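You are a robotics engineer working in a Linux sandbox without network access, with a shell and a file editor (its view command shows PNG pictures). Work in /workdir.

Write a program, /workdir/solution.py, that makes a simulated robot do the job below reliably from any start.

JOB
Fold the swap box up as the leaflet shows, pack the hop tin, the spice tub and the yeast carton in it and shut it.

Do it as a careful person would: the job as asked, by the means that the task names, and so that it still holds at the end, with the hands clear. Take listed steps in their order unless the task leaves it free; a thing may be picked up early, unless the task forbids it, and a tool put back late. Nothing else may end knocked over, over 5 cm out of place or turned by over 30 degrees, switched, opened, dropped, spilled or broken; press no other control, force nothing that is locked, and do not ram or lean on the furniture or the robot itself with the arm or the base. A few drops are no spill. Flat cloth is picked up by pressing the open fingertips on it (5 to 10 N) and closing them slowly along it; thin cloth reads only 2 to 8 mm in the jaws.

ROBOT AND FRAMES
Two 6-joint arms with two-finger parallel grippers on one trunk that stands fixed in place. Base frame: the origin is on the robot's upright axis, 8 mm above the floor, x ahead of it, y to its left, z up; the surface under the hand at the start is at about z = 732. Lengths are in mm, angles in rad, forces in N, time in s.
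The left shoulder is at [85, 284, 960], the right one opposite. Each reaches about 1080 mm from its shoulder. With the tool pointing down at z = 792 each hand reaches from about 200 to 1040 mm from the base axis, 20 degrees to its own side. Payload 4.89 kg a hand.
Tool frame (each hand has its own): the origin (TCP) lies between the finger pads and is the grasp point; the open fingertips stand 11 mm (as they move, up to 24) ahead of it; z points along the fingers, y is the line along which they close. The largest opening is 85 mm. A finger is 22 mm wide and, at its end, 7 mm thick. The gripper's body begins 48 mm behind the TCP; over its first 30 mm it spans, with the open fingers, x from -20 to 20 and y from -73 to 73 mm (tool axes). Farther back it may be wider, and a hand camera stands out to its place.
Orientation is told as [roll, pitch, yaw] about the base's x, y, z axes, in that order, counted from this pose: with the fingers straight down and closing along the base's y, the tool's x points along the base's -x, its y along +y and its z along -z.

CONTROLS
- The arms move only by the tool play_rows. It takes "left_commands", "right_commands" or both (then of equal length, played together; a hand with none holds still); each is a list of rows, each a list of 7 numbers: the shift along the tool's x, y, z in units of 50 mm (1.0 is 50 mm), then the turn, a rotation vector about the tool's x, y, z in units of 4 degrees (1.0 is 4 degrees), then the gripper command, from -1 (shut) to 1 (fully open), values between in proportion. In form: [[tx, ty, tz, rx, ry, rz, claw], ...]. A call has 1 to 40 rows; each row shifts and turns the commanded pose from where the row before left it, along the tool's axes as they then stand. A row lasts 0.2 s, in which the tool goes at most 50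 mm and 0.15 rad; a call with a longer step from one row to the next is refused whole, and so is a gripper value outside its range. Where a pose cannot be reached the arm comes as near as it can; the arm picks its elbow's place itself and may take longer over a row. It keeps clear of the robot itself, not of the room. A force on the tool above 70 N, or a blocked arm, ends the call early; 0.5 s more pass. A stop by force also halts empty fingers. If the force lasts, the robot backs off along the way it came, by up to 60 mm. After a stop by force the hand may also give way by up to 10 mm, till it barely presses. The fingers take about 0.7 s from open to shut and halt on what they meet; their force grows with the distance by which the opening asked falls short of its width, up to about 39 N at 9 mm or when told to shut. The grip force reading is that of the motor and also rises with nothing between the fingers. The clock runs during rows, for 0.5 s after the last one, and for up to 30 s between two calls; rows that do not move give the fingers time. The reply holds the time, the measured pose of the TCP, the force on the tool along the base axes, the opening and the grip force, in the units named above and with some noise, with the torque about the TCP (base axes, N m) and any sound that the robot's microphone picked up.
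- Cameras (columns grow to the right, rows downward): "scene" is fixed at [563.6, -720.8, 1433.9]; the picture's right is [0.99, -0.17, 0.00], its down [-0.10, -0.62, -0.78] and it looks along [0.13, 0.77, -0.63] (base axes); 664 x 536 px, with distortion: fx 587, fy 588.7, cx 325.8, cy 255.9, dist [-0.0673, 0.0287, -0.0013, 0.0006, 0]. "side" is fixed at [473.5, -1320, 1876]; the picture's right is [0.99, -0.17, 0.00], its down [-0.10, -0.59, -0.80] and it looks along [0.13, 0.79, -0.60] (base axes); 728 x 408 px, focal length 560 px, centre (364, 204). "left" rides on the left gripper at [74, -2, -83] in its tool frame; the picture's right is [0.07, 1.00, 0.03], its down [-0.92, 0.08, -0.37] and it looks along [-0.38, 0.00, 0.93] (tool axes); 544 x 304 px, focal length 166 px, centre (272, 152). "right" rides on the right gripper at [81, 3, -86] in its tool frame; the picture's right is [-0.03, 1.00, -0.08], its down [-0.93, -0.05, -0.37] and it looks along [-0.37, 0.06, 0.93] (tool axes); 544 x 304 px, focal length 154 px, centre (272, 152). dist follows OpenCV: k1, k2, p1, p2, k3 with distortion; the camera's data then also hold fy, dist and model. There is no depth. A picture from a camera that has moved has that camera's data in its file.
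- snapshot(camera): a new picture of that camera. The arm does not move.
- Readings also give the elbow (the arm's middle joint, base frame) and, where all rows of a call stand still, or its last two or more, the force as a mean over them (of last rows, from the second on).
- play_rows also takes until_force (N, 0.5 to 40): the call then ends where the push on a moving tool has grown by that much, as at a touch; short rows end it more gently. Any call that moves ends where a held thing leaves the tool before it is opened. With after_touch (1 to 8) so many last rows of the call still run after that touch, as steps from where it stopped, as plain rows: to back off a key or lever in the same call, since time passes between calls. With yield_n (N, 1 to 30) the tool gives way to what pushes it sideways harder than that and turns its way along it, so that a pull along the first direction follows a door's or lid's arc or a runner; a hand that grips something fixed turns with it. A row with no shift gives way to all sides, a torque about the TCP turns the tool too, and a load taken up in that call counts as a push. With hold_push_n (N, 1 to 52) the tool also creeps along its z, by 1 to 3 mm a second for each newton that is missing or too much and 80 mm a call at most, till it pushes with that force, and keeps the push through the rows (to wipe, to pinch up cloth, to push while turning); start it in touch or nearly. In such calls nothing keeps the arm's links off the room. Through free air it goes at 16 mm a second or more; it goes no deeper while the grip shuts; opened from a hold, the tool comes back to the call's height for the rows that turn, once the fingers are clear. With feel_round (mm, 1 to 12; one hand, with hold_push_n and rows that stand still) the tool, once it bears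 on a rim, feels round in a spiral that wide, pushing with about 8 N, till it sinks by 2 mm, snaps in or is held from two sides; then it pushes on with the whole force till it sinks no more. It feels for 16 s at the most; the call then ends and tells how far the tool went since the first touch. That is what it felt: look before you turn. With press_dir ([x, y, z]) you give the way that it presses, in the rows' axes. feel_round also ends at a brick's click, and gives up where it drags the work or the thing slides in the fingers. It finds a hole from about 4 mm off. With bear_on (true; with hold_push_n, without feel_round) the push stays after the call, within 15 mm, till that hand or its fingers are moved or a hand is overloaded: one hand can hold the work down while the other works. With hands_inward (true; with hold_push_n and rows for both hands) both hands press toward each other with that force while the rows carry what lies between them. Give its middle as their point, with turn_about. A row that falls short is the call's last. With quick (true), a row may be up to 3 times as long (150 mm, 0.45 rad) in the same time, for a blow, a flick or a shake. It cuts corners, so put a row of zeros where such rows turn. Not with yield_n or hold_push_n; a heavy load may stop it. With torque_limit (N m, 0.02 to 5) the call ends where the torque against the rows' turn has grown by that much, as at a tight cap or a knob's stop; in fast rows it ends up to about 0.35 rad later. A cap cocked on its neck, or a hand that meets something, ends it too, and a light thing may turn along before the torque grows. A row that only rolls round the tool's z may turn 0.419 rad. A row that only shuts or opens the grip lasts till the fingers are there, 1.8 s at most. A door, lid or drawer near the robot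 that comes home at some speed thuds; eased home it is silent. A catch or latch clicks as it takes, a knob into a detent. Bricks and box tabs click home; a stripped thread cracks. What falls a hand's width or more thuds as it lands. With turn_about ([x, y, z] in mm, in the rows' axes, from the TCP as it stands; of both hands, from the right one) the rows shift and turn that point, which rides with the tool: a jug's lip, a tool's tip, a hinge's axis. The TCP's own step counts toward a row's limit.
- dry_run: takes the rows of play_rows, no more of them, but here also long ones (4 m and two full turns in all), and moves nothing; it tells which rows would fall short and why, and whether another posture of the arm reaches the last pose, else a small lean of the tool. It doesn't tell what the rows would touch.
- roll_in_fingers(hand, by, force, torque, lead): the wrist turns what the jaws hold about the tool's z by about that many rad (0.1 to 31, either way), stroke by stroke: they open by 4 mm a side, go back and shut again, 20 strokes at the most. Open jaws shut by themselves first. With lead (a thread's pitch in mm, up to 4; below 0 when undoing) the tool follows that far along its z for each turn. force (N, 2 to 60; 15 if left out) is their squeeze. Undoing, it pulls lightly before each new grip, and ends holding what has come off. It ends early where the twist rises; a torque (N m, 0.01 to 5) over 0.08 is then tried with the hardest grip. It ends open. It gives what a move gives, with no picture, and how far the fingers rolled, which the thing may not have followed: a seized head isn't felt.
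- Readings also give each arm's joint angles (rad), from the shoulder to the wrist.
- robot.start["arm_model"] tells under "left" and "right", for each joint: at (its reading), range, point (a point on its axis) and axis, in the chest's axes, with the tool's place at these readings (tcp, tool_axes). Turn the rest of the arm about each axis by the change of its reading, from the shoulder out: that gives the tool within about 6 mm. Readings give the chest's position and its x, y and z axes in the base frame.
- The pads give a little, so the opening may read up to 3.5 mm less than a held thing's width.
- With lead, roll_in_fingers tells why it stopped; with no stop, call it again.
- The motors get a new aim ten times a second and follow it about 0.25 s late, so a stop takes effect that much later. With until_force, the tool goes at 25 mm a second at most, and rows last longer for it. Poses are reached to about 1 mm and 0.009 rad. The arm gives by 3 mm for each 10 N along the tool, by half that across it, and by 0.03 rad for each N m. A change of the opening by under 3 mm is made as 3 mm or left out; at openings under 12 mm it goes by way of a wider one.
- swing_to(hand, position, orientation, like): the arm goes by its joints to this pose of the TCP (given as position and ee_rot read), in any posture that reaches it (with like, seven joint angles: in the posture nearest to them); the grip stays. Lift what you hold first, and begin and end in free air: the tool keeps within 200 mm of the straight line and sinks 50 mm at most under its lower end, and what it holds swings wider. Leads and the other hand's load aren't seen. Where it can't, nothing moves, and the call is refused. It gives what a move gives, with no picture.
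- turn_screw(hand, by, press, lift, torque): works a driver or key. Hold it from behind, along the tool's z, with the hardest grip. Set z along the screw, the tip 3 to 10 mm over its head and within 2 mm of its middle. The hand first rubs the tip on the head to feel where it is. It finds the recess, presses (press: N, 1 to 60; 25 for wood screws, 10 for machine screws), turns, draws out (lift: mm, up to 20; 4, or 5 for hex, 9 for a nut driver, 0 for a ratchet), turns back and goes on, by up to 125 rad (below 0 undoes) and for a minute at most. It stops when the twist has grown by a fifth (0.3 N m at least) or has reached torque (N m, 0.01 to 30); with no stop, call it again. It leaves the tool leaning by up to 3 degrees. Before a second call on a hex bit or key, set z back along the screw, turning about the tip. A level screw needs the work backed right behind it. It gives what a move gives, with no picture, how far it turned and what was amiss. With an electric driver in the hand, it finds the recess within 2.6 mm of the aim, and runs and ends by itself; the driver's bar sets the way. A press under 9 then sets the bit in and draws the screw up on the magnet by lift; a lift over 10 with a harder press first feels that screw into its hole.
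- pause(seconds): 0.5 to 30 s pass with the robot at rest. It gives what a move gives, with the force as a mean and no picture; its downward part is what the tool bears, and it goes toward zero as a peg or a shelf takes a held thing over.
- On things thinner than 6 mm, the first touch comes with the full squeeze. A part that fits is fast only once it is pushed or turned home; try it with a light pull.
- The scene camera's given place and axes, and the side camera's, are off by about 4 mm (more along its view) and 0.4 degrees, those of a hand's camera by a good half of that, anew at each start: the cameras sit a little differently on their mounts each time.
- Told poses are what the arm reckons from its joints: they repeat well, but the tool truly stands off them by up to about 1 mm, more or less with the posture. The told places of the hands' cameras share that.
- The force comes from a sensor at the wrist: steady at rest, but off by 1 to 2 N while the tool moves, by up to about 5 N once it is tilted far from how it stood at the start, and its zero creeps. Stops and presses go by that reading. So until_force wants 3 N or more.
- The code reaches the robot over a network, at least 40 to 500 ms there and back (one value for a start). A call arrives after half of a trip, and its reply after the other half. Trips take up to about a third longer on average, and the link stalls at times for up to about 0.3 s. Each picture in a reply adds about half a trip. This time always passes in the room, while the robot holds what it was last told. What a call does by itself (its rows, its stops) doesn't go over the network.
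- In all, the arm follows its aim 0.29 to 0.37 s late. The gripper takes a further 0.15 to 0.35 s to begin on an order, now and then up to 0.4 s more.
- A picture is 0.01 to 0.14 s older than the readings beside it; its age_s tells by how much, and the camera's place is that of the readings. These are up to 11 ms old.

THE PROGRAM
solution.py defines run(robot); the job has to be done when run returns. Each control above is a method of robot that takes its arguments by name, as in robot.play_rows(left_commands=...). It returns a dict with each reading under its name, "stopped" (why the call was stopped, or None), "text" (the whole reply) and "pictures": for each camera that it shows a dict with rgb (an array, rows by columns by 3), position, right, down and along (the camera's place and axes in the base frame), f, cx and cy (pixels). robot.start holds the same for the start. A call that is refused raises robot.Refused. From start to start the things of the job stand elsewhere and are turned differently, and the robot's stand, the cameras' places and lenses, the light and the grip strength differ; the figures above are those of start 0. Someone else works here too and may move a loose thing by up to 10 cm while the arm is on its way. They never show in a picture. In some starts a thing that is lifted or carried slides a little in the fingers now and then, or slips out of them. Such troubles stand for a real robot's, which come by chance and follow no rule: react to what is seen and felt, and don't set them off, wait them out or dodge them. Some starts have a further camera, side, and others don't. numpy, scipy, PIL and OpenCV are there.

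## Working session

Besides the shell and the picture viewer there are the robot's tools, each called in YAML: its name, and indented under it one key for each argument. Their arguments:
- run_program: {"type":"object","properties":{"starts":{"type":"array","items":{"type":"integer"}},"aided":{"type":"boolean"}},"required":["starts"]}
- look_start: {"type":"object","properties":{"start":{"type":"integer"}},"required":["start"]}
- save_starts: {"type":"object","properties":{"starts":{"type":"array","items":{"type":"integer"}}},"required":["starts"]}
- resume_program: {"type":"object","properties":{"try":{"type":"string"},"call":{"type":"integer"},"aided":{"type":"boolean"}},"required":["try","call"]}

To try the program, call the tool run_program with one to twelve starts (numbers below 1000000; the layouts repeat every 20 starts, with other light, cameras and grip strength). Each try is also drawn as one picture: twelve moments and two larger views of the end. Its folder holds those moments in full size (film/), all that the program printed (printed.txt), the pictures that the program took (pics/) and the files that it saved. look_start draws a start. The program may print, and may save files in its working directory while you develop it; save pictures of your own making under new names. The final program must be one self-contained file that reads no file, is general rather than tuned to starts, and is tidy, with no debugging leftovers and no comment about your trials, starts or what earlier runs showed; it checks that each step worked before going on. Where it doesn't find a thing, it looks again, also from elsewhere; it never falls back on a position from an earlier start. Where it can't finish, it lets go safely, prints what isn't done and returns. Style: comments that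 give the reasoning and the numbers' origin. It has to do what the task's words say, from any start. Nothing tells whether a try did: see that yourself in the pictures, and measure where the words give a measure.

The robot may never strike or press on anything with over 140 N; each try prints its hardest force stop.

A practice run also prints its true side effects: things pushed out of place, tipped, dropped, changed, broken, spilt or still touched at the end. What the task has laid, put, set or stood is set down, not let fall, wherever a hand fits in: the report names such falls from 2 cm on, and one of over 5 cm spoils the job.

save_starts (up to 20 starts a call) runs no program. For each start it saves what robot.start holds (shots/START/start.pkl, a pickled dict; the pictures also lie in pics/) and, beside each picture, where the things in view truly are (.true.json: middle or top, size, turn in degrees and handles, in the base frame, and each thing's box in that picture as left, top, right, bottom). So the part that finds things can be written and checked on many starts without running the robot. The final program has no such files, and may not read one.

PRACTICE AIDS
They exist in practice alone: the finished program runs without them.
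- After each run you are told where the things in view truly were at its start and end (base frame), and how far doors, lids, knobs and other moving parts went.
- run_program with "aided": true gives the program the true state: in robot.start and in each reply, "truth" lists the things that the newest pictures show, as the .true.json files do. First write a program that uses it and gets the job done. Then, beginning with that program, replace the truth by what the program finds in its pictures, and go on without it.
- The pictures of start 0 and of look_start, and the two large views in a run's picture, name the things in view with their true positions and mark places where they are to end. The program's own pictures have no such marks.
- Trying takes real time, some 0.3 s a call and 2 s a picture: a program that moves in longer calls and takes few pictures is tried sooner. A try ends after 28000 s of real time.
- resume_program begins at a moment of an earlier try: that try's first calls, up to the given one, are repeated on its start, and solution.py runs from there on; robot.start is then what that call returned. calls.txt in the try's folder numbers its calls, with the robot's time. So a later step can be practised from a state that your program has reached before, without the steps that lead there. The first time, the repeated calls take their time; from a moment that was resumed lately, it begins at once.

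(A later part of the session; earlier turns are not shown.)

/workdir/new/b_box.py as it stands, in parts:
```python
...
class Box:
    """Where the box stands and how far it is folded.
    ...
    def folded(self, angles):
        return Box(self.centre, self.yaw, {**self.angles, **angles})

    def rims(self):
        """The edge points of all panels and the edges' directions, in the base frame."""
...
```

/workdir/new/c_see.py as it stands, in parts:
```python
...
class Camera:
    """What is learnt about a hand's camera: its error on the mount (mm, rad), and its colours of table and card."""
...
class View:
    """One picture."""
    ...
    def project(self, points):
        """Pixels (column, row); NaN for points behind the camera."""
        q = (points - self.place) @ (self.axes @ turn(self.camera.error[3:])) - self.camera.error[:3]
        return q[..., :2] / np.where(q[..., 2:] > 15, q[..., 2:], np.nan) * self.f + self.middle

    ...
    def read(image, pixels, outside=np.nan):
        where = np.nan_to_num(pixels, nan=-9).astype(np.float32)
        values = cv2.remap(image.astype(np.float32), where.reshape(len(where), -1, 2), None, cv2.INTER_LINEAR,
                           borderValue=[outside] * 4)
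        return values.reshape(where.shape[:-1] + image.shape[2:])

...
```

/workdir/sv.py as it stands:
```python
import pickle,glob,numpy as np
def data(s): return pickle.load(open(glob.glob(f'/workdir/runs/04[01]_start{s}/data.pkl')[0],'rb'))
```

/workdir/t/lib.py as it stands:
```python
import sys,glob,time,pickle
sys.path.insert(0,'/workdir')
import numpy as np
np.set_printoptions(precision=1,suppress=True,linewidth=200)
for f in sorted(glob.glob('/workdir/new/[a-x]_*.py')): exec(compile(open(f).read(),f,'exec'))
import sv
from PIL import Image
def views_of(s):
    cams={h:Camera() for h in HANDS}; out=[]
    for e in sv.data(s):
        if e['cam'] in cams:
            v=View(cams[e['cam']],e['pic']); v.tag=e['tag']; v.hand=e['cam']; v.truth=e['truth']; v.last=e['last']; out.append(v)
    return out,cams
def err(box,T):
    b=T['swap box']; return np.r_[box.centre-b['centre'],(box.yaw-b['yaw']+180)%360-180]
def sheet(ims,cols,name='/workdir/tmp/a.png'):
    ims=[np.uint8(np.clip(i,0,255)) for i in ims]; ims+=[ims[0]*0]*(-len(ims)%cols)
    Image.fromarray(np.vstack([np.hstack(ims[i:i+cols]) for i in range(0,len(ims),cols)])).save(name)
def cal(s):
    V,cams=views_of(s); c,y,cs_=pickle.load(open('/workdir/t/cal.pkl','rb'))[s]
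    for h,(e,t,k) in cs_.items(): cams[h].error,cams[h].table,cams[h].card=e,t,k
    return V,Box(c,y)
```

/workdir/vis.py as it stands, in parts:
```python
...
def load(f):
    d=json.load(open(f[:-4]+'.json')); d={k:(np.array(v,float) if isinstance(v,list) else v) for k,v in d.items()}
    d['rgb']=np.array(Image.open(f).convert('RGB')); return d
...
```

```bash
cd /workdir && cut -c1-150 runs/042_start42/log.txt | head -110; grep -E 'SEEN|!!' runs/042_start43/log.txt; grep -E 'bend|dwell|off' runs/027*/log.txt | head -8; sed -n '/def overbend/,/return bent/p' runs/027*/solution.py; ls runs/027*
```

```text
== 0 find the box and the items #0 t=0
#1 1s survey
#2 3s survey
#5 6s survey
== 1 make room round the blank #7 t=6
#8 18s make_room/over_blank/travel F [ 40.5 -59.9 108.1] [-0.5 -0.3  0.2]
#9 19s make_room/over_blank/travel F [ 40.1 -59.9 108.1] [ 0.  -0.4  0.5]
#10 22s make_room/over_blank/travel K [ 39.4 249.4 273.4] [ 0.1 -0.  -0.6]
#11 24s make_room/over_blank/travel K [ 39.2 249.4 108.4] [ 0.7 -0.1  0.2]
#14 26s make_room/touch_blank F [ 39.9 -60.1  18. ] [0.  0.  0.6] K [ 39.3 250.1  17.3] [-0.  -0.1 -0.3]
   >> stopped in row 7 (left hand): the force on the tool changed by as much as was asked; the commanded pose now lies on the row's line, as far along
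#15 28s make_room/touch_blank K [ 39.7 249.8  -0.4] [ 0.6 -0.4  1.3]
   >> stopped in row 7 (right hand): the force on the tool changed by as much as was asked; the commanded pose now lies on the row's line, as far alon
#16 30s make_room/touch_blank F [ 40.  -60.3  -0.1] [ 0.  -0.1  0.5]
#17 31s make_room/touch_blank K [ 39.7 249.8  -0.6] [ 4.2 -1.4 13.7] F [ 40.  -60.3  -0.4] [ 1.7 -3.5 14. ]
#18 33s make_room/let_go K [ 39.7 249.8  99.8] [ 0.7 -0.4 -0.3] F [ 40.2 -60.6  99.9] [-0.2  0.5 -1.1]
#19 36s make_room/set_aside/pick/park/travel K [280.4 343.2 293.2] [0.4 0.1 0.2]
#20 38s make_room/set_aside/pick/park/travel K [280.1 343.2 293.3] [ 0.4 -0.2  0.1]
#21 40s make_room/set_aside/pick/hover/travel F [-201.4 -133.    46.2] [ 0.5 -0.1  0. ] w85.3/0
#22 41s make_room/set_aside/pick/hover/travel F [-201.  -132.8   46.3] [ 0.5 -0.4  0. ] w85.3/0
#23 42s make_room/set_aside/pick/hover F [-201.  -132.8   46.3] [ 0.2  0.2 -0.2] w85.3/0
#25 44s make_room/set_aside/pick/hover F [-201.  -132.8   46.3] [-0.2  0.1 -0.1] w85.3/0
#27 46s make_room/set_aside/pick F [-202.7 -133.2   30.3] [-0.5 -0.3  0.2] w71.3/0
#28 47s make_room/set_aside/pick F [-202.6 -132.6   10.2] [-1.1  0.1 -0.1] w71.3/0
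#29 48s make_room/set_aside/pick F [-202.7 -132.8    8.1] [-0.6  0.5 -0.6] w50.4/0
#30 50s make_room/set_aside/pick F [-202.7 -132.8    9. ] [-0.6 -0.  -0.8] w50.0/17
#31 51s make_room/set_aside/pick F [-202.5 -132.7   38.7] [-0.3 -0.1 -1. ] w50.0/16
#32 54s make_room/set_aside/set_down/travel F [-345.8 -209.    38.4] [ 0.1  0.4 -0.5] w50.0/17
#33 55s make_room/set_aside/set_down/travel F [-345.7 -208.9   38.6] [ 0.   0.7 -0.6] w50.0/17
   >> stopped in row 9 (right hand): the force on the tool changed by as much as was asked; the commanded pose now lies on the row's line, as far alon
#34 58s make_room/set_aside/set_down F [-345.5 -208.7    8.3] [-0.6  0.9  0.6] w50.0/17
#35 59s make_room/set_aside/set_down F [-345.3 -208.7   10.1] [-0.7  0.5  0.1] w58.7/0
#36 61s make_room/set_aside/set_down/let_go F [-345.4 -209.7   80.3] [-0.3  0.7 -0.7] w58.7/0
#37 70s make_room/over_blank/travel F [ 40.  -61.5 109.6] [-0.6  0.2 -0.5]
#38 71s make_room/over_blank/travel F [ 39.5 -61.6 109.7] [-0.9  0.2 -0.1]
#39 74s make_room/over_blank/travel K [ 39.9 249.6 108.2] [ 0.5 -0.1  0.4]
#40 75s make_room/over_blank/travel K [ 40.  249.7 108.2] [0.4 0.1 0.3]
#43 77s make_room/touch_blank F [ 40.2 -60.7  19.6] [-0.4 -0.1 -0.1] K [ 39.6 249.9  17.9] [ 0.8 -0.   0.6]
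   >> stopped in row 7 (left hand): the force on the tool changed by as much as was asked; the commanded pose now lies on the row's line, as far along
#44 79s make_room/touch_blank K [ 39.6 249.9   1.5] [-0.4  0.   1. ]
   >> stopped in row 7 (right hand): the force on the tool changed by as much as was asked; the commanded pose now lies on the row's line, as far alon
#45 81s make_room/touch_blank F [ 40.4 -60.3   2.2] [-0.7  0.8  0.9]
#46 82s make_room/touch_blank K [ 39.6 249.9   1.2] [ 2.9 -1.4 13.2] F [ 40.4 -60.4   1.9] [ 1.4 -2.6 14.1]
#47 87s make_room K [ 62.8 123.4   1.5] [-0.2  6.5 12.5] F [ -76.1 -153.2    1.8] [ 5.9  3.2 13.9] BOX [-67.  -71.9   0.8  20.9]
#48 92s make_room/look_down F [  -0.8 -109.4  130.5] [-0.1  0.6 -0.3] K [  0.4 249.8 129.8] [ 0.   0.1 -0.5] BOX [11.  19.   0.8 -6. ]
#51 96s make_room/look_down F [   0.3 -109.5  130.4] [-0.4  0.  -0.2] K [  0.4 249.7 129.7] [ 0.2  0.  -0.4] BOX [11.  19.   0.8 -6. ]
#54 100s make_room/look_down F [   0.  -110.4  130.5] [ 0.6 -0.2  0.6] K [  0.4 249.6 129.7] [-0.8  0.   0.8] BOX [11.  19.   0.8 -6. ]
!! SETBACK the blank did not follow the fingers
make room round the blank: the blank did not follow the fingers
#57 102s back_off K [  0.4 249.6 129.7] [-0.1 -0.1  0.1] F [   0.  -110.4  130.5] [-0.2  0.   0.3] BOX [11.  19.   0.8 -6. ]
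== 1 make room round the blank #57 t=102
#58 111s make_room/over_blank/travel F [ 39.9 -60.4 108.2] [-0.1 -0.4 -0.2] BOX [11.  19.   0.8 -6. ]
#59 112s make_room/over_blank/travel F [ 40.1 -60.5 108.4] [ 0.1 -0.5  0. ] BOX [11.  19.   0.8 -6. ]
#60 116s make_room/over_blank/travel K [ 39.8 250.2 108.8] [ 0.5 -0.2 -0.9] BOX [11.  19.   0.8 -6. ]
#61 117s make_room/over_blank/travel K [ 39.8 250.2 108.6] [ 0.5 -0.3 -0.9] BOX [11.  19.   0.8 -6. ]
#64 118s make_room/over_blank/travel F [ 40.  -60.4 108.7] [-0.7 -0.  -0.6]
#65 120s make_room/over_blank/travel F [ 40.  -60.4 108.6] [-0.6 -0.2 -0.5]
#66 121s make_room/over_blank/travel K [ 39.7 250.8 108.4] [ 0.8 -0.2 -0.1]
#67 122s make_room/over_blank/travel K [ 39.8 250.9 108.5] [ 0.7 -0.4 -0.2]
#70 124s make_room/touch_blank F [ 40.  -60.6  17.8] [-0.3 -0.6  0. ] K [ 39.3 250.4  18.2] [ 0.6 -0.2 -0.1]
   >> stopped in row 7 (left hand): the force on the tool changed by as much as was asked; the commanded pose now lies on the row's line, as far along
#71 126s make_room/touch_blank K [ 40.2 250.8   1.7] [-0.7 -0.1  0.7]
   >> stopped in row 7 (right hand): the force on the tool changed by as much as was asked; the commanded pose now lies on the row's line, as far alon
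#72 128s make_room/touch_blank F [ 40.  -60.7   2.1] [-0.2  0.3  0.6]
#73 129s make_room/touch_blank K [ 40.2 250.8   1.5] [ 3.1  0.8 13.9] F [ 40.  -60.7   1.8] [ 2.4 -1.4 14.5]
#74 131s make_room K [ 48.7 229.9   1.1] [-2.7  6.2 11.5] F [ 23.7 -78.4   1.4] [ 4.9  5.3 15.3] BOX [ -9.4 -12.8   0.7   3.3]
#75 135s make_room/look_down F [   0.2 -109.9  130. ] [-0.1  1.  -1. ] K [  0.3 250.6 130.1] [-0.3  0.2 -0.8] BOX [ 2.   5.   0.7 -2. ]
#78 139s make_room/look_down F [  -0.2 -110.   129.6] [ 0.  -0.3  0.5] K [  0.4 250.5 130.1] [0.3 0.1 0.2] BOX [ 2.   5.   0.7 -2. ]
#81 143s make_room/look_down F [  -0.3 -109.8  129.7] [ 0.6 -0.2 -0.1] K [ -0.2 250.  130.1] [-0.3 -0.3  0.1] BOX [ 2.   5.   0.7 -2. ]
== 2 fold up the near side #83 t=143
#84 148s side/hold K [ 0.  14.3 11.5] [-0.7 -1.   0.1]
#85 149s side/hold K [-0.2 14.6  3.7] [ 5.1  0.4 19.3]
#86 151s side/hold/press K [-0.1 14.6  3.9] [-2.  -0.1 44.9]
#87 152s side/hold/press K [-0.2 14.6  4. ] [-8.  -2.1 48.2]
#88 155s side F [150.8 -69.7  91.2] [-0.9 -0.4 -0.3]
#89 157s side/stand_up/lift_edge F [158.8  17.5   5.1] [-0.3 -0.6  0.1]
#90 160s side/stand_up/lift_edge F [139.6  17.7  30.8] [22.7 -0.9 11.4] ns=37
#91 162s side/stand_up/lift_edge F [156.7  17.5   2.2] [-0.6  0.7  0.3] ns=14
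#92 168s side/stand_up F [ 64.3 -19.7  22.7] [13.9 -0.9 17.5] nbe=-26 nfe=-26 ns=147
#93 174s side/stand_up F [ 62.  -19.8  18.6] [5.8 0.1 7.2] nbe=-57 nfe=-57 ns=154
#94 177s side/stand_up F [124.6 -19.7  32.7] [-0.9  0.5  0.3] nbe=-30 nfe=-30 ns=90
#95 182s side/stand_up/inspect/look_down F [  -1.  -110.   129.4] [ 0.   0.5 -0.1] K [ -0.5 250.3 130.6] [0.  0.5 0.1]
  SEEN 399 [-1.  -0.1  0.7 -0.1] ns 113/90
== 3 fold up the far side #97 t=182
#98 186s side/hold K [ 0.2 14.4 11.7] [-0.9 -0.4 -0.1]
#99 188s side/hold K [ 0.7 15.2  3.4] [ 5.7 -0.4 19.1]
#100 189s side/hold/press K [ 0.6 15.2  3.5] [14.7  3.  48.9]
#101 190s side/hold/press K [ 0.5 15.3  3.6] [ 8.4  0.8 47.5]
#102 194s side F [-150.1  -70.4   89.3] [ 0.3  0.2 -0.1]
#103 196s side/stand_up/lift_edge F [-157.2   16.6    4.4] [-0.1 -0.1  0. ]
#104 199s side/stand_up/lift_edge F [-139.   17.   34.] [-15.9  -0.5   7.3] fs=41
#105 201s side/stand_up/lift_edge F [-157.4   17.3    1.9] [-0.1  0.1  0. ] fs=16
#106 207s side/stand_up F [-66.3 -19.9  24.7] [-11.2  -0.6  14.2] fbe=-20 ffe=-20 fs=145
#107 213s side/stand_up F [-64.1 -20.   20.8] [-4.8 -0.7  9. ] fbe=-46 ffe=-46 fs=151
#108 216s side/stand_up F [-125.1  -19.9   31.9] [-0.2 -0.2  0.1] fbe=-21 ffe=-21 fs=88
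#109 222s side/stand_up/inspect/look_down F [  -0.2 -109.5  128.6] [-0.9 -0.1  0.1] K [  0.4 250.  130.2] [ 1.5  0.3 -0.4]
  SEEN 324 [-0.8  0.7  0.7  0.2] ns 114/90 fs 87/88
== 4 fold in the front ears #111 t=222
#112 226s ears/hold K [ 0.1 14.9 11.8] [-1.4  0.2  0. ]
#113 227s ears/hold K [ 0.1 14.9  3.8] [ 5.5  1.4 18.8]
#114 228s ears/hold/press K [ 0.1 15.   3.9] [ 2.9 -2.4 28.8]
#115 229s ears/hold/press K [ 0.1 15.   3.9] [ 1.4 -0.5 29. ]
#116 233s ears/ear F [-135.9 -120.    18.5] [ 1.2 -0.1  0.2]
#117 237s ears/ear F [-52.3 -48.8  18.7] [-0.  -0.8 -0.2] ffe=146 fs=86
#118 242s ears/ear F [-52.2 -49.   18.7] [-0.  -0.5  0. ]
#119 245s ears/ear F [ -62.2 -114.1   89.6] [-0.2  0.  -1. ] ffe=84 fs=84
!! SETBACK an ear was not felt
fold in the front ears: an ear was not felt
#120 248s back_off K [  0.4  16.1 109.9] [-0.  -0.7  0.6] F [ -64.1 -114.   110.3] [-0.1  0.  -1.3]
== 4 fold in the front ears #120 t=248
!! SETBACK the blank did not follow the fingers
  SEEN 386 [-0.1  0.9  0.5  0.2] ns 90/90
  SEEN 301 [-1.   0.6  0.5 -0.2] fs 85/87
!! SETBACK an ear was not felt
!! SETBACK an ear was not felt
!! SETBACK an ear was not felt
25s bend [ 64.5 -20.7  23.9] F [13.4 -2.4 17.3] rbe=-23 rfe=-23 rs=146
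32s dwell [ 62.1 -20.7  19.9] F [ 6.6 -0.1  7.6] rbe=-52 rfe=-52 rs=153
35s off [126.4 -20.2  90. ] F [0.9 1.  0.6] rbe=-26 rfe=-26 rs=89
54s bend [-65.1 -19.3  25.2] F [-8.5 -0.7 14.1] lbe=-18 lfe=-18 ls=144
60s dwell [-63.2 -19.3  22.3] F [-5.4 -0.4  9.6] lbe=-35 lfe=-35 ls=148
63s off [-126.9  -20.    90.5] F [-0.5  1.  -1.5] lbe=-16 lfe=-16 ls=87
79s off [ -60.8 -114.6   89.7] F [-0.8  0.5 -1.4] lfe=85
93s off [  61.3 -114.8   89.8] F [-0.5  0.2 -0.8] rfe=84
    def overbend(self, h, hinge, out, length, to):
        r = length - 13

        def at(a):
            c, s = cs(a)
            lean = np.clip(a - 20, 0, 33) * abs(out[1])
            if a < 90:
                return self.corner(hinge, out, length * c + 1.5 * s, max(length * s - 13, 0.5), lean)
            return self.corner(hinge, out, r * c + 1.5 * s, r * s - 1.5 * c, lean)

        self.go(h, [self.corner(hinge, out, length + 6, 2)] + [at(a) for a in np.linspace(0, to, 22)])
        log(self, 'bend', h)
        self.rig.wait(6)
        log(self, 'dwell', h)
        bent = np.linalg.norm(self.force(h)) > 2.5
        self.go(h, [at(a)._replace(step=15) for a in np.linspace(to, 60, 8)] + [self.corner(hinge, out, 30, 90, 33 * abs(out[1]), 30)])
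        log(self, 'off', h)
        return bent
calls.txt
film
film.png
log.txt
pics
printed.txt
solution.py
```

```bash
cd /workdir && cat >> t/lib.py <<'E'
def shots(run): return pickle.load(open(glob.glob(f'/workdir/runs/{run}*/shots.pkl')[0],'rb'))
def shot_view(e):
    c=Camera(); c.error,c.table,c.card=map(np.array,e['state']['cams'][e['cam']]); return View(c,e['pic'])
def true_box(e):
    T=e['truth']; b=T['swap box']; B=Box(b['centre'],b['yaw']); near='left' if B.mirrored else 'right'; out={}
    for n,t in T.items():
        if 'now' in t and n.startswith('swap'):
            w=n[9:].replace('lid ','').split()
            if w[0] in ('left','right'): w[0]='near' if w[0]==near else 'far'
            out[' '.join(w)]=t['now']
    return B.folded(out)
def draw(v,box,k=1.5):
    im=cv2.resize(np.uint8(v.rgb.clip(0,255)),None,fx=k,fy=k,interpolation=cv2.INTER_CUBIC)
    if box:
        for p in (v.project(box.rims()[0][1::2])+.5)*k:
            if np.isfinite(p).all() and 0<=p[0]<im.shape[1] and 0<=p[1]<im.shape[0]: im[int(p[1]),int(p[0])]=(255,0,0)
    return im
E
python3 - <<'E'
exec(open('/workdir/t/lib.py').read())
S=shots('042_start42'); sheet([draw(shot_view(e),true_box(e)) for e in S[-4:]],2)
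E
```

```text
Traceback (most recent call last):
  File "<stdin>", line 2, in <module>
  File "<string>", line 25, in shot_view
KeyError: 'scene'
```

View /workdir/tmp/a.png

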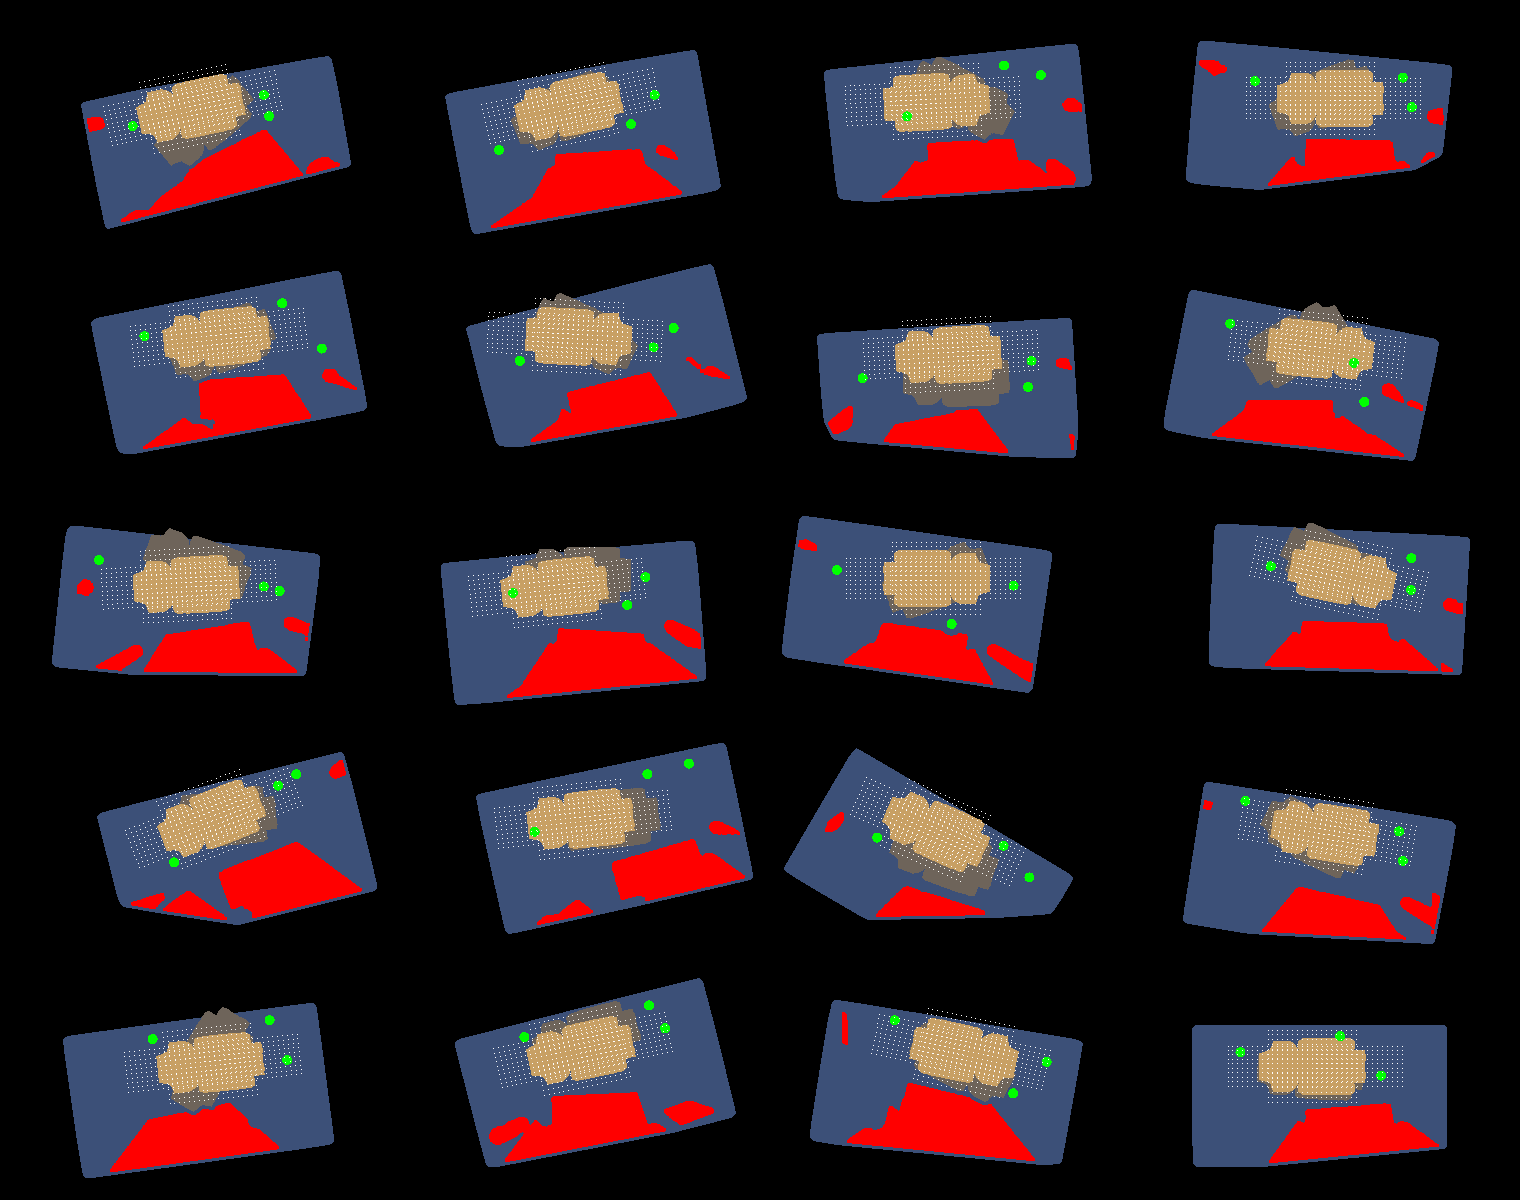

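```bash
cd /workdir && rm tmp/a.png; sed -i "s|^def shots(run): return pickle.load(\(.*\))$|def shots(run): return [e for e in pickle.load(\1) if e['cam'] in HANDS]|" t/lib.py && python3 - <<'E'
exec(open('/workdir/t/lib.py').read())
S=shots('042_start42'); sheet([draw(shot_view(e),true_box(e)) for e in S[-4:]],2)
E
```

```text
(no output)
```

View /workdir/tmp/a.png

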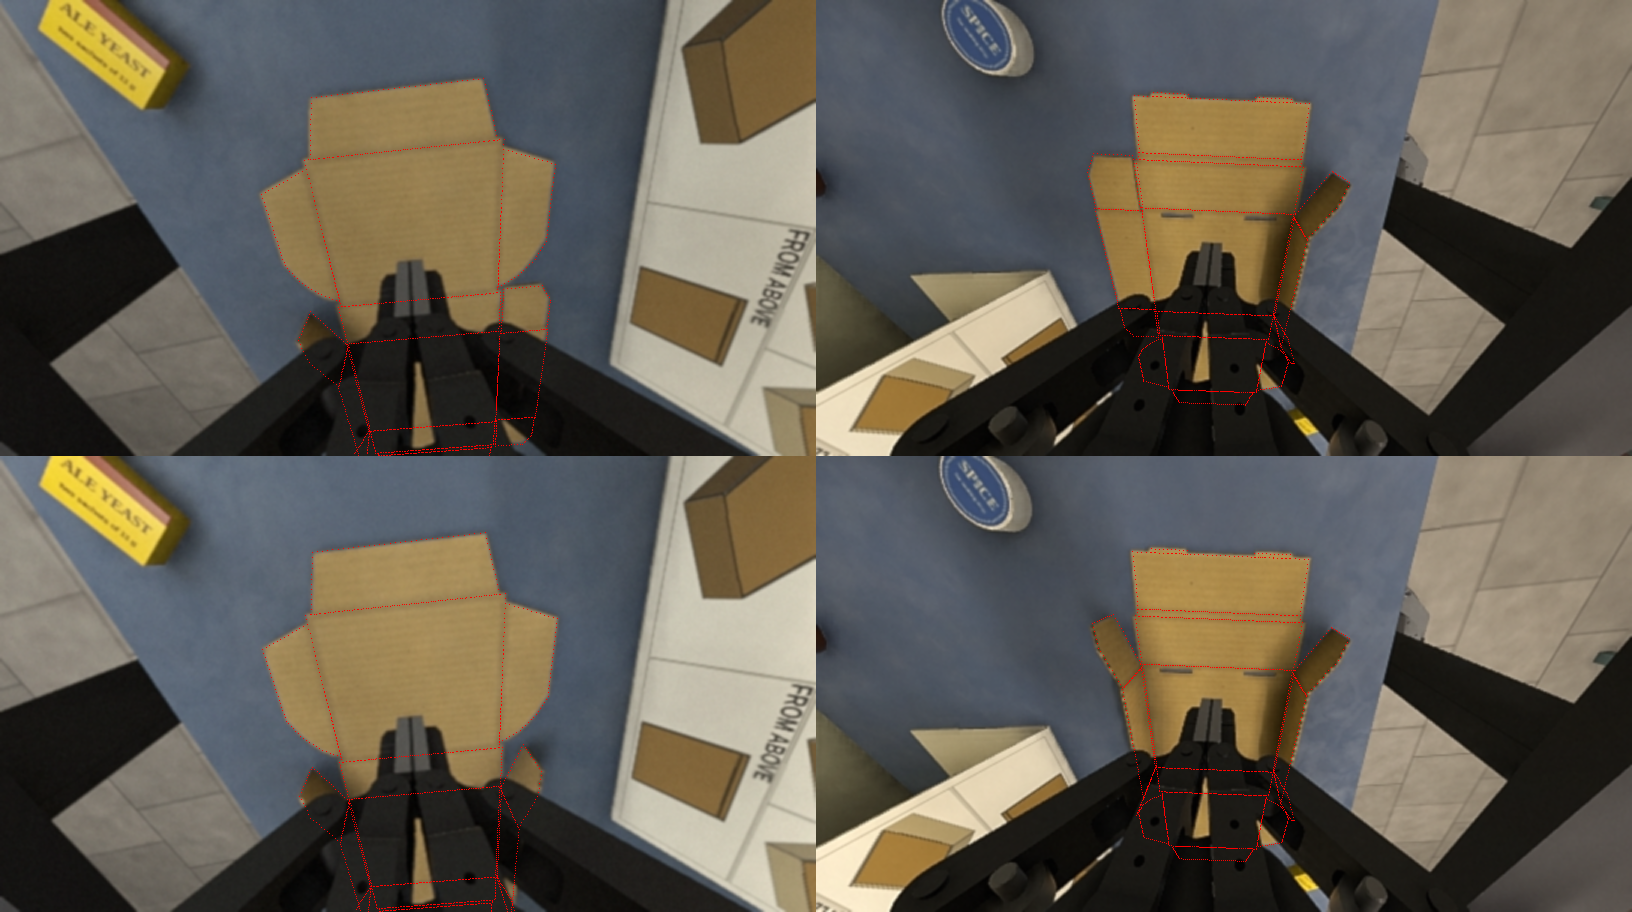

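```bash
cd /workdir && cat mk.sh && wc -l new/*.py && cat new/a_rig.py new/b_box.py
```

```text
#!/bin/bash
# usage: mk.sh ['python settings']  (dev build);  mk.sh final
if [ "$1" = final ]; then cat new/[a-x]_*.py > solution.py; else cat new/[a-y]_*.py > solution.py; echo "$1" >> solution.py; fi; python3 -m py_compile solution.py
  133 new/a_rig.py
  104 new/b_box.py
  167 new/c_see.py
  192 new/d_table.py
  132 new/e_work.py
  242 new/f_fold.py
  239 new/g_pack.py
  103 new/y_dev.py
 1312 total
"""Fold the swap box as its leaflet shows, pack the three items in it and shut it.

The order is the leaflet's: sides, ears, front wall, inner wall, wings and flap, back wall, lid; the items
go in before the lid comes down. One hand holds the card down while the other folds. After each step the
hand cameras measure where the box stands and how far it is folded, and a step that fell short is repeated.
Lengths are in mm, angles in degrees, forces in N.
"""
from collections import namedtuple
from functools import partial

import cv2
import numpy as np
from scipy import ndimage, optimize
from scipy.spatial.transform import Rotation

HANDS = ("left", "right")
SHOULDER = {"left": np.array([85.0, 284.0]), "right": np.array([85.0, -284.0])}
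UP = np.array([0.0, 0.0, 1.0])
DOWN = np.diag([-1.0, 1.0, -1.0])  # the tool's axes at roll = pitch = yaw = 0


class Setback(Exception):
    """A step did not work; the text says what was seen or felt."""


def vec(*a):
    return np.array(a, float)


def cs(degrees):
    return vec(np.cos(np.radians(degrees)), np.sin(np.radians(degrees)))


def angle_of(v):
    return np.degrees(np.arctan2(v[1], v[0]))


def wrap(degrees, period=360):
    return (degrees + period / 2) % period - period / 2


def turn(rotvec):
    return Rotation.from_rotvec(rotvec).as_matrix()


def yawed(degrees):
    return turn(UP * np.radians(degrees))


def turn_between(R, Q):
    return Rotation.from_matrix(R.T @ Q).as_rotvec()


def level(xy, z):
    """Points of a level plane."""
    xy = np.asarray(xy, float)
    return np.concatenate([xy, np.full(xy.shape[:-1] + (1,), z)], -1)


# ---------------------------------------------------------------- the arms

# A waypoint: TCP, tool axes, jaw opening, and the longest step (mm a row) on the way to it.
Way = namedtuple("Way", "p R w step")


def ahead(w):
    """How far the fingertips stand ahead of the TCP: they swing on 57.5 mm links, 24.3 mm when shut."""
    return np.sqrt(57.5 ** 2 - (w / 2 - 5.7) ** 2) - 32.9


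class Rig:
    """Both arms. Rows are steps from the commanded pose, so that pose is tracked here as `aim`."""

    def __init__(self, robot):
        self.robot, self.last = robot, robot.start
        self.aim = {h: Way(*self.pose(h), self.opening(h), 30) for h in HANDS}
        self.zero = {h: np.zeros(3) for h in HANDS}
        self.clicks = 0

    def pose(self, h):
        return vec(*self.last[h + "_position"]), Rotation.from_euler("xyz", self.last[h + "_ee_rot"]).as_matrix() @ DOWN

    def opening(self, h):
        return self.last[h + "_opening"]

    def tip(self, h):
        p, R = self.pose(h)
        return p + R[:, 2] * ahead(self.opening(h))

    def force(self, h):
        return vec(*self.last[h + "_force"]) - self.zero[h]

    def tare(self, h):
        """In free air: take up the arm's last millimetre of error and the force sensor's creep."""
        p, R = self.pose(h)
        within_noise = np.linalg.norm(turn_between(R, self.aim[h].R)) < 0.012
        self.aim[h] = self.aim[h]._replace(p=p, R=self.aim[h].R if within_noise else R)
        self.zero[h] = vec(*self.last[h + "_force"])

    def steps(self, h, ways):
        """The waypoints cut into steps that each fit into one row."""
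        a, out = self.aim[h], []
        for b in ways:
            rotvec = turn_between(a.R, b.R)
            n = int(np.ceil(max(np.linalg.norm(b.p - a.p) / b.step, np.linalg.norm(rotvec) / 0.14, 1)))
            out += [b._replace(p=a.p + (b.p - a.p) * t, R=a.R @ turn(rotvec * t)) for t in np.arange(1, n + 1) / n]
            a = b
        return out

    def rows(self, h, steps):
        return [[float(x) for x in (*(a.R.T @ (b.p - a.p) / 50), *(turn_between(a.R, b.R) / np.radians(4)),
                                    np.clip(b.w / 42.5 - 1, -1, 1))] for a, b in zip([self.aim[h]] + steps, steps)]

    def play(self, paths, **options):
        """Play {hand: waypoints}. Returns why the robot did not get to the end, or None."""
        steps = {h: self.steps(h, ways) for h, ways in paths.items()}
        n = max(map(len, steps.values()))
        steps = {h: s + s[-1:] * (n - len(s)) for h, s in steps.items()}
        for i in range(0, n, 40):
            part = {h: s[i:i + 40] for h, s in steps.items()}
            self.last = self.robot.play_rows(**{h + "_commands": self.rows(h, s) for h, s in part.items()}, **options)
            self.clicks += self.last["text"].count("click")
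            self.aim.update({h: s[-1] for h, s in part.items()})
            # A stop sets the commanded pose of both hands to where they are; so does falling short, for one hand.
            reset = [h for h in HANDS if self.last["stopped"] or h + " hand out of reach" in self.last["text"]]
            for h in reset:
                self.aim[h] = Way(*self.pose(h), self.aim[h].w, 30)
            if reset:
                return self.last["stopped"] or "out of reach"
        return None

    def wait(self, seconds):
        self.last = self.robot.pause(seconds=seconds)


# ---------------------------------------------------------------- the box

# The die cut in mm, in the box's frame with the blank flat. A panel hangs on its parent by a crease
# through `hinge`; `out` points from the crease into the panel. Folding angles are in degrees.
Panel = namedtuple("Panel", "parent hinge out outline")
HALF_CARD = 1.5


def band(half, y0, y1, far_half=None):
    return [(-half, y0), (half, y0), (far_half or half, y1), (-(far_half or half), y1)]


def die_cut():
    cut = {"floor": Panel(None, (0, 0), (0, 1), band(86.5, -81.5, 81.5)),
           "front wall": Panel("floor", (0, -81.5), (0, -1), band(85, -81.5, -134.5)),
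           "wall top": Panel("front wall", (0, -134.5), (0, -1), band(82, -134.5, -141.4)),
           "inner wall": Panel("wall top", (0, -141.4), (0, -1), band(81, -141.4, -191, 79)),
           "back wall": Panel("floor", (0, 81.5), (0, 1), band(85, 81.5, 134.5)),
           "lid": Panel("back wall", (0, 134.5), (0, 1), band(82, 134.5, 287.7)),
           "flap": Panel("lid", (0, 287.7), (0, 1), band(77, 287.7, 333, 65))}
    for side, s in (("near", 1), ("far", -1)):
        def add(name, parent, hinge, out, outline, sy=1):
            flip = vec(s, sy)
            cut[f"{side} {name}"] = Panel(parent, hinge * flip, out * flip, outline * flip)

        add("tab", "inner wall", (0, -191), (0, -1), [(30, -191), (62, -191), (62, -194), (30, -194)])
        add("side", "floor", (86.5, 0), (1, 0), [(86.5, -78), (139.5, -78), (139.5, 78), (86.5, 78)])
        for end, sy in (("front", -1), ("back", 1)):
            add(f"{end} ear", f"{side} side", (86.5, 78), (0, 1),
                [(88, 78), (138, 78), (138, 119), (127, 138.5), (88, 138.5)], sy)
        add("wing", "lid", (82, 220), (1, 0),
            [(82, 141), (102, 154), (117, 171), (126, 190), (126, 263), (82, 280)])
    return cut


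PANELS = die_cut()


def rim_of(outline):
    """Points 4 mm apart round a panel's edge on both faces of the card, and the edge's direction at each."""
    points, along = [], []
    corners = np.array(outline, float)
    for a, b in zip(corners, np.roll(corners, -1, 0)):
        length = np.linalg.norm(b - a)
        for t in np.linspace(0, 1, int(length / 4) + 2):
            points += [(*(a + (b - a) * t), z) for z in (-HALF_CARD, HALF_CARD)]
            along += [(*(b - a) / length, 0)] * 2
    return np.array(points), np.array(along)


RIMS = {name: rim_of(panel.outline) for name, panel in PANELS.items()}
RIM_OWNER = np.concatenate([[name] * len(points) for name, (points, _) in RIMS.items()])


class Box:
    """Where the box stands and how far it is folded.

    Its frame: origin in the middle of the floor's card, y toward the lid, x toward the robot, z up.
    The box is symmetric, so the frame may be a mirrored one: one set of moves serves either way round.
    """

    def __init__(self, centre, yaw, angles=()):
        self.centre, self.yaw, self.angles = vec(*centre), yaw, dict(angles)
        self.axes = yawed(yaw)
        self.mirrored = self.axes[0, 0] > 0
        if self.mirrored:
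            self.axes[:, 0] *= -1
        self.hands = HANDS[::-1] if self.mirrored else HANDS  # the one at the front end, the one at the lid's

    def to_base(self, points):
        return self.centre + np.asarray(points, float) @ self.axes.T

    def from_base(self, points):
        return (points - self.centre) @ self.axes

    def folded(self, angles):
        return Box(self.centre, self.yaw, {**self.angles, **angles})

    def rims(self):
        """The edge points of all panels and the edges' directions, in the base frame."""
        place, points, along = {None: (self.axes, self.centre)}, [], []
        for name, panel in PANELS.items():
            R, t = place[panel.parent]
            if self.angles.get(name):
                hinge = vec(*panel.hinge, 0)
                bend = turn(vec(panel.out[1], -panel.out[0], 0) * np.radians(self.angles[name]))
                R, t = R @ bend, t + R @ (hinge - bend @ hinge)
            place[name] = R, t
            points.append(RIMS[name][0] @ R.T + t)
            along.append(RIMS[name][1] @ R.T)
        return np.concatenate(points), np.concatenate(along)

    def tool(self, lean=0.0, roll=0.0):
        """Tool axes: camera `roll` degrees from the box's x toward its y, wrist leant `lean` toward y."""
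        tilt = turn(vec(-np.radians(lean), 0, 0))
        x, z = self.axes @ tilt @ vec(*cs(roll), 0), self.axes @ tilt @ -UP
        return np.array([x, np.cross(z, x), z]).T

    def at(self, tip, lean=0.0, w=0.0, step=30.0, roll=0.0):
        """The waypoint that puts the middle of the fingertips at `tip`."""
        R = self.tool(lean, roll)
        return Way(self.to_base(tip) - R[:, 2] * ahead(w), R, w, step)
```

```bash
cd /workdir && cat new/c_see.py
```

```text
# ---------------------------------------------------------------- seeing

CELL = 5.0  # mm, of the top view
GRID = np.stack(np.meshgrid(np.arange(100, 1300, CELL), np.arange(-950, 950, CELL), indexing="ij"), -1)


class Camera:
    """What is learnt about a hand's camera: its error on the mount (mm, rad), and its colours of table and card."""

    def __init__(self):
        self.error, self.table, self.card = np.zeros(6), None, None


class View:
    """One picture."""

    def __init__(self, camera, picture):
        self.camera, self.place = camera, vec(*picture["position"])
        self.axes = np.array([picture["right"], picture["down"], picture["along"]], float).T
        self.f, self.middle = picture["f"], vec(picture["cx"], picture["cy"]) - 0.5
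        self.rgb = cv2.GaussianBlur(np.asarray(picture["rgb"], np.float32), (0, 0), 0.6) + 2
        # Ratios of the colours stay the same in light and shade.
        self.hue = np.log(self.rgb[..., :2] / self.rgb[..., 2:])

    def project(self, points):
        """Pixels (column, row); NaN for points behind the camera."""
        q = (points - self.place) @ (self.axes @ turn(self.camera.error[3:])) - self.camera.error[:3]
        return q[..., :2] / np.where(q[..., 2:] > 15, q[..., 2:], np.nan) * self.f + self.middle

    @staticmethod
    def read(image, pixels, outside=np.nan):
        where = np.nan_to_num(pixels, nan=-9).astype(np.float32)
        values = cv2.remap(image.astype(np.float32), where.reshape(len(where), -1, 2), None, cv2.INTER_LINEAR,
                           borderValue=[outside] * 4)
        return values.reshape(where.shape[:-1] + image.shape[2:])

    def cardness(self):
        """0 where the picture has the table's hue, 1 where it has the card's."""
        span = self.camera.card - self.camera.table
        return (self.hue - self.camera.table) @ span / (span @ span)

    def greenness(self):
        """The hue at right angles to that, on the same scale."""
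        span = self.camera.card - self.camera.table
        return (self.hue - self.camera.table) @ (-span[1], span[0]) / (span @ span)

    def bare(self):
        """The pixels that show bare table: its hue, smooth, of about its brightness, and no small islands."""
        like = np.float32((abs(self.cardness()) < 0.18) & (abs(self.greenness()) < 0.1))
        light = self.rgb.sum(-1)
        usual = cv2.blur(light * like, (61, 61)) / (cv2.blur(like, (61, 61)) + 1e-6)
        smooth = ndimage.morphological_gradient(light, (3, 3)) < 0.2 * usual
        like = cv2.medianBlur(np.uint8((like > 0) & smooth & (light < 1.25 * usual) & (light > 0.45 * usual)), 3)
        labels, _ = ndimage.label(ndimage.binary_opening(like, iterations=2))
        return (labels > 0) & (np.bincount(labels.ravel())[labels] > 2000)

    def shows(self, item):
        """The pixels with the colour that only this item has: green, deep blue or yellow."""
        card, green = (cv2.medianBlur(np.float32(m), 3) for m in (self.cardness(), self.greenness()))
        if item == "hop tin":
            return (green > 0.06) & (card > 0.2) & (ndimage.maximum_filter(card, 7) < 1.1)
        return card < -0.2 if item == "spice tub" else (green > 0.04) & (card > 1.15)

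    def silhouette(self, box, zoom=1):
        mask = np.zeros(np.multiply(self.rgb.shape[:2], zoom), np.uint8)
        pixels = (self.project(box.rims()[0]) + 0.5) * zoom - 0.5
        for name in PANELS:
            own = pixels[(RIM_OWNER == name) & np.isfinite(pixels[:, 0])]
            if len(own):
                cv2.fillConvexPoly(mask, cv2.convexHull(np.int32(own * 8)), 1, shift=3)
        return mask

    def edges(self, box, reach):
        """Where card meets table within `reach` pixels of the box's outline: rim indices, pixels, normals."""
        points, along = box.rims()
        pixels = self.project(points)
        normal = (self.project(points + along) - pixels)[:, ::-1] * (1, -1)
        normal /= np.linalg.norm(normal, axis=1, keepdims=True)
        mask = self.silhouette(box, 4)
        inner, outer = (self.read(mask, (pixels + normal * s + 0.5) * 4 - 0.5, 0) > 0.5 for s in (-0.5, 0.5))
        index = np.flatnonzero(inner != outer)
        if not len(index):
            return index, pixels[index], normal[index]
        pixels, normal = pixels[index], (normal * np.where(inner, 1, -1)[:, None])[index]
        offsets = np.arange(-reach - 3, reach + 3.1, 0.5)
        line = pixels[:, None] + normal[:, None] * offsets[:, None]
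        # Red beyond the table's own share: zero all over the table, and linear in a blurred edge.
        red = self.read(self.rgb[..., 0] - np.exp(self.camera.table[0]) * self.rgb[..., 2], line)
        card = self.read(self.cardness(), line)
        drop = np.nan_to_num(red[:, 4:-8] - red[:, 8:-4])
        fits = (card[:, :-12] > 0.7) & (card[:, 12:] < 0.25)
        k, rows = np.argmax(drop * fits, 1).clip(1, drop.shape[1] - 2), np.arange(len(index))
        a, b, c = drop[rows, k - 1], drop[rows, k], drop[rows, k + 1]
        good = fits[rows, k] & (b > a) & (b >= c)
        offset = offsets[k[good] + 6] + 0.25 * (a - c)[good] / (a - 2 * b + c)[good]
        return index[good], pixels[good] + normal[good] * offset[:, None], normal[good]


def find_blank(views, z):
    """The flat blank by its shape, warm on a cool table. Returns it and the correlation."""
    layers = np.array([v.read(v.hue[..., 0] - np.percentile(v.hue[..., 0], 8), v.project(level(GRID, z))) for v in views])
    warmth = (np.nansum(layers, 0) + 0.05) / (np.isfinite(layers).sum(0) + 0.1)
    middle, half, best = vec(0, 70, 0), 62, (-1, None)
    for yaw in range(-180, 180, 3):
        shape = np.zeros((2 * half + 1,) * 2, np.float32)
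        offset = turn(UP * np.radians(yaw)) @ middle
        cells = Box(-offset, yaw).rims()[0][:, 1::-1] / CELL + half
        for name in PANELS:
            cv2.fillConvexPoly(shape, cv2.convexHull(np.int32(cells[RIM_OWNER == name] * 8)), 1, shift=3)
        around = cv2.dilate(shape, np.ones((9, 9))) - shape
        score = cv2.filter2D(warmth.astype(np.float32), -1, shape / shape.sum() - around / around.sum())
        if score.max() > best[0]:
            best = score.max(), Box(level(GRID[np.unravel_index(score.argmax(), score.shape)], z) - offset, yaw)
    return best[::-1]


def learn_colours(views, box):
    """Each camera's hue of the card (inside the blank) and of the table (the cooler half of what lies round it)."""
    for camera in {v.camera for v in views}:
        card, around = [], []
        for v in (v for v in views if v.camera is camera):
            mask = v.silhouette(box)
            card.append(v.hue[ndimage.binary_erosion(mask, iterations=4)])
            around.append(v.hue[ndimage.binary_dilation(mask, iterations=14) & ~ndimage.binary_dilation(mask, iterations=5)])
        around = np.concatenate(around)
        camera.card = np.median(np.concatenate(card), 0)
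        camera.table = np.median(around[around[:, 0] < np.percentile(around[:, 0], 65)], 0)


def fit_box(views, box, reaches=(6, 3, 2), loose=(), calibrate=False):
    """Fit the box's place to its outline in the views. Returns it and the number of edge points that agree.

    `loose` maps the panels whose angles are fitted as well to how uncertain these are. `calibrate` also
    fits the table's height and the cameras' errors on their mounts (about 2.3 mm and 0.004 rad).
    """
    loose, cameras = dict(loose), list({v.camera: 0 for v in views}) if calibrate else []
    spread = np.array([30, 30, 30 if calibrate else 1e-3, 10, *loose.values()] + ([2.3] * 3 + [0.004] * 3) * len(cameras))

    def state(x):
        d = x * spread
        for camera, error in zip(cameras, d[4 + len(loose):].reshape(-1, 6)):
            camera.error = error
        bent = {name: box.angles.get(name, 0) + change for name, change in zip(loose, d[4:])}
        return Box(box.centre + d[:3], box.yaw + d[3], {**box.angles, **bent})

    def misses(x):
        points = state(x).rims()[0]
        return np.nan_to_num(np.concatenate([((v.project(points[index]) - seen) * normal).sum(1)
                                             for v, (index, seen, normal) in zip(views, found)]))

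    x = np.zeros(len(spread))
    for reach in reaches:
        guess = state(x)
        found = [v.edges(guess, reach) for v in views]
        for _ in range(4):
            weight = 1 / np.hypot(1, misses(x) / (reach / 4))
            x = optimize.least_squares(lambda y: np.r_[misses(y) * weight, y], x, max_nfev=3, method="lm").x
    return state(x), int((abs(misses(x)) < 1).sum())


def fold_angle(views, box, name, angles):
    """The first of these angles at which the box's outline holds about the most card and the least table."""
    weights = [np.float32(abs(card - 1) < 0.3) - (abs(card) < 0.18) for card in (v.cardness() for v in views)]
    scores = np.array([sum((v.silhouette(box.folded({name: a})) * w).sum() for v, w in zip(views, weights)) for a in angles])
    return float(angles[np.argmax(scores > scores.max() - 30)])
```

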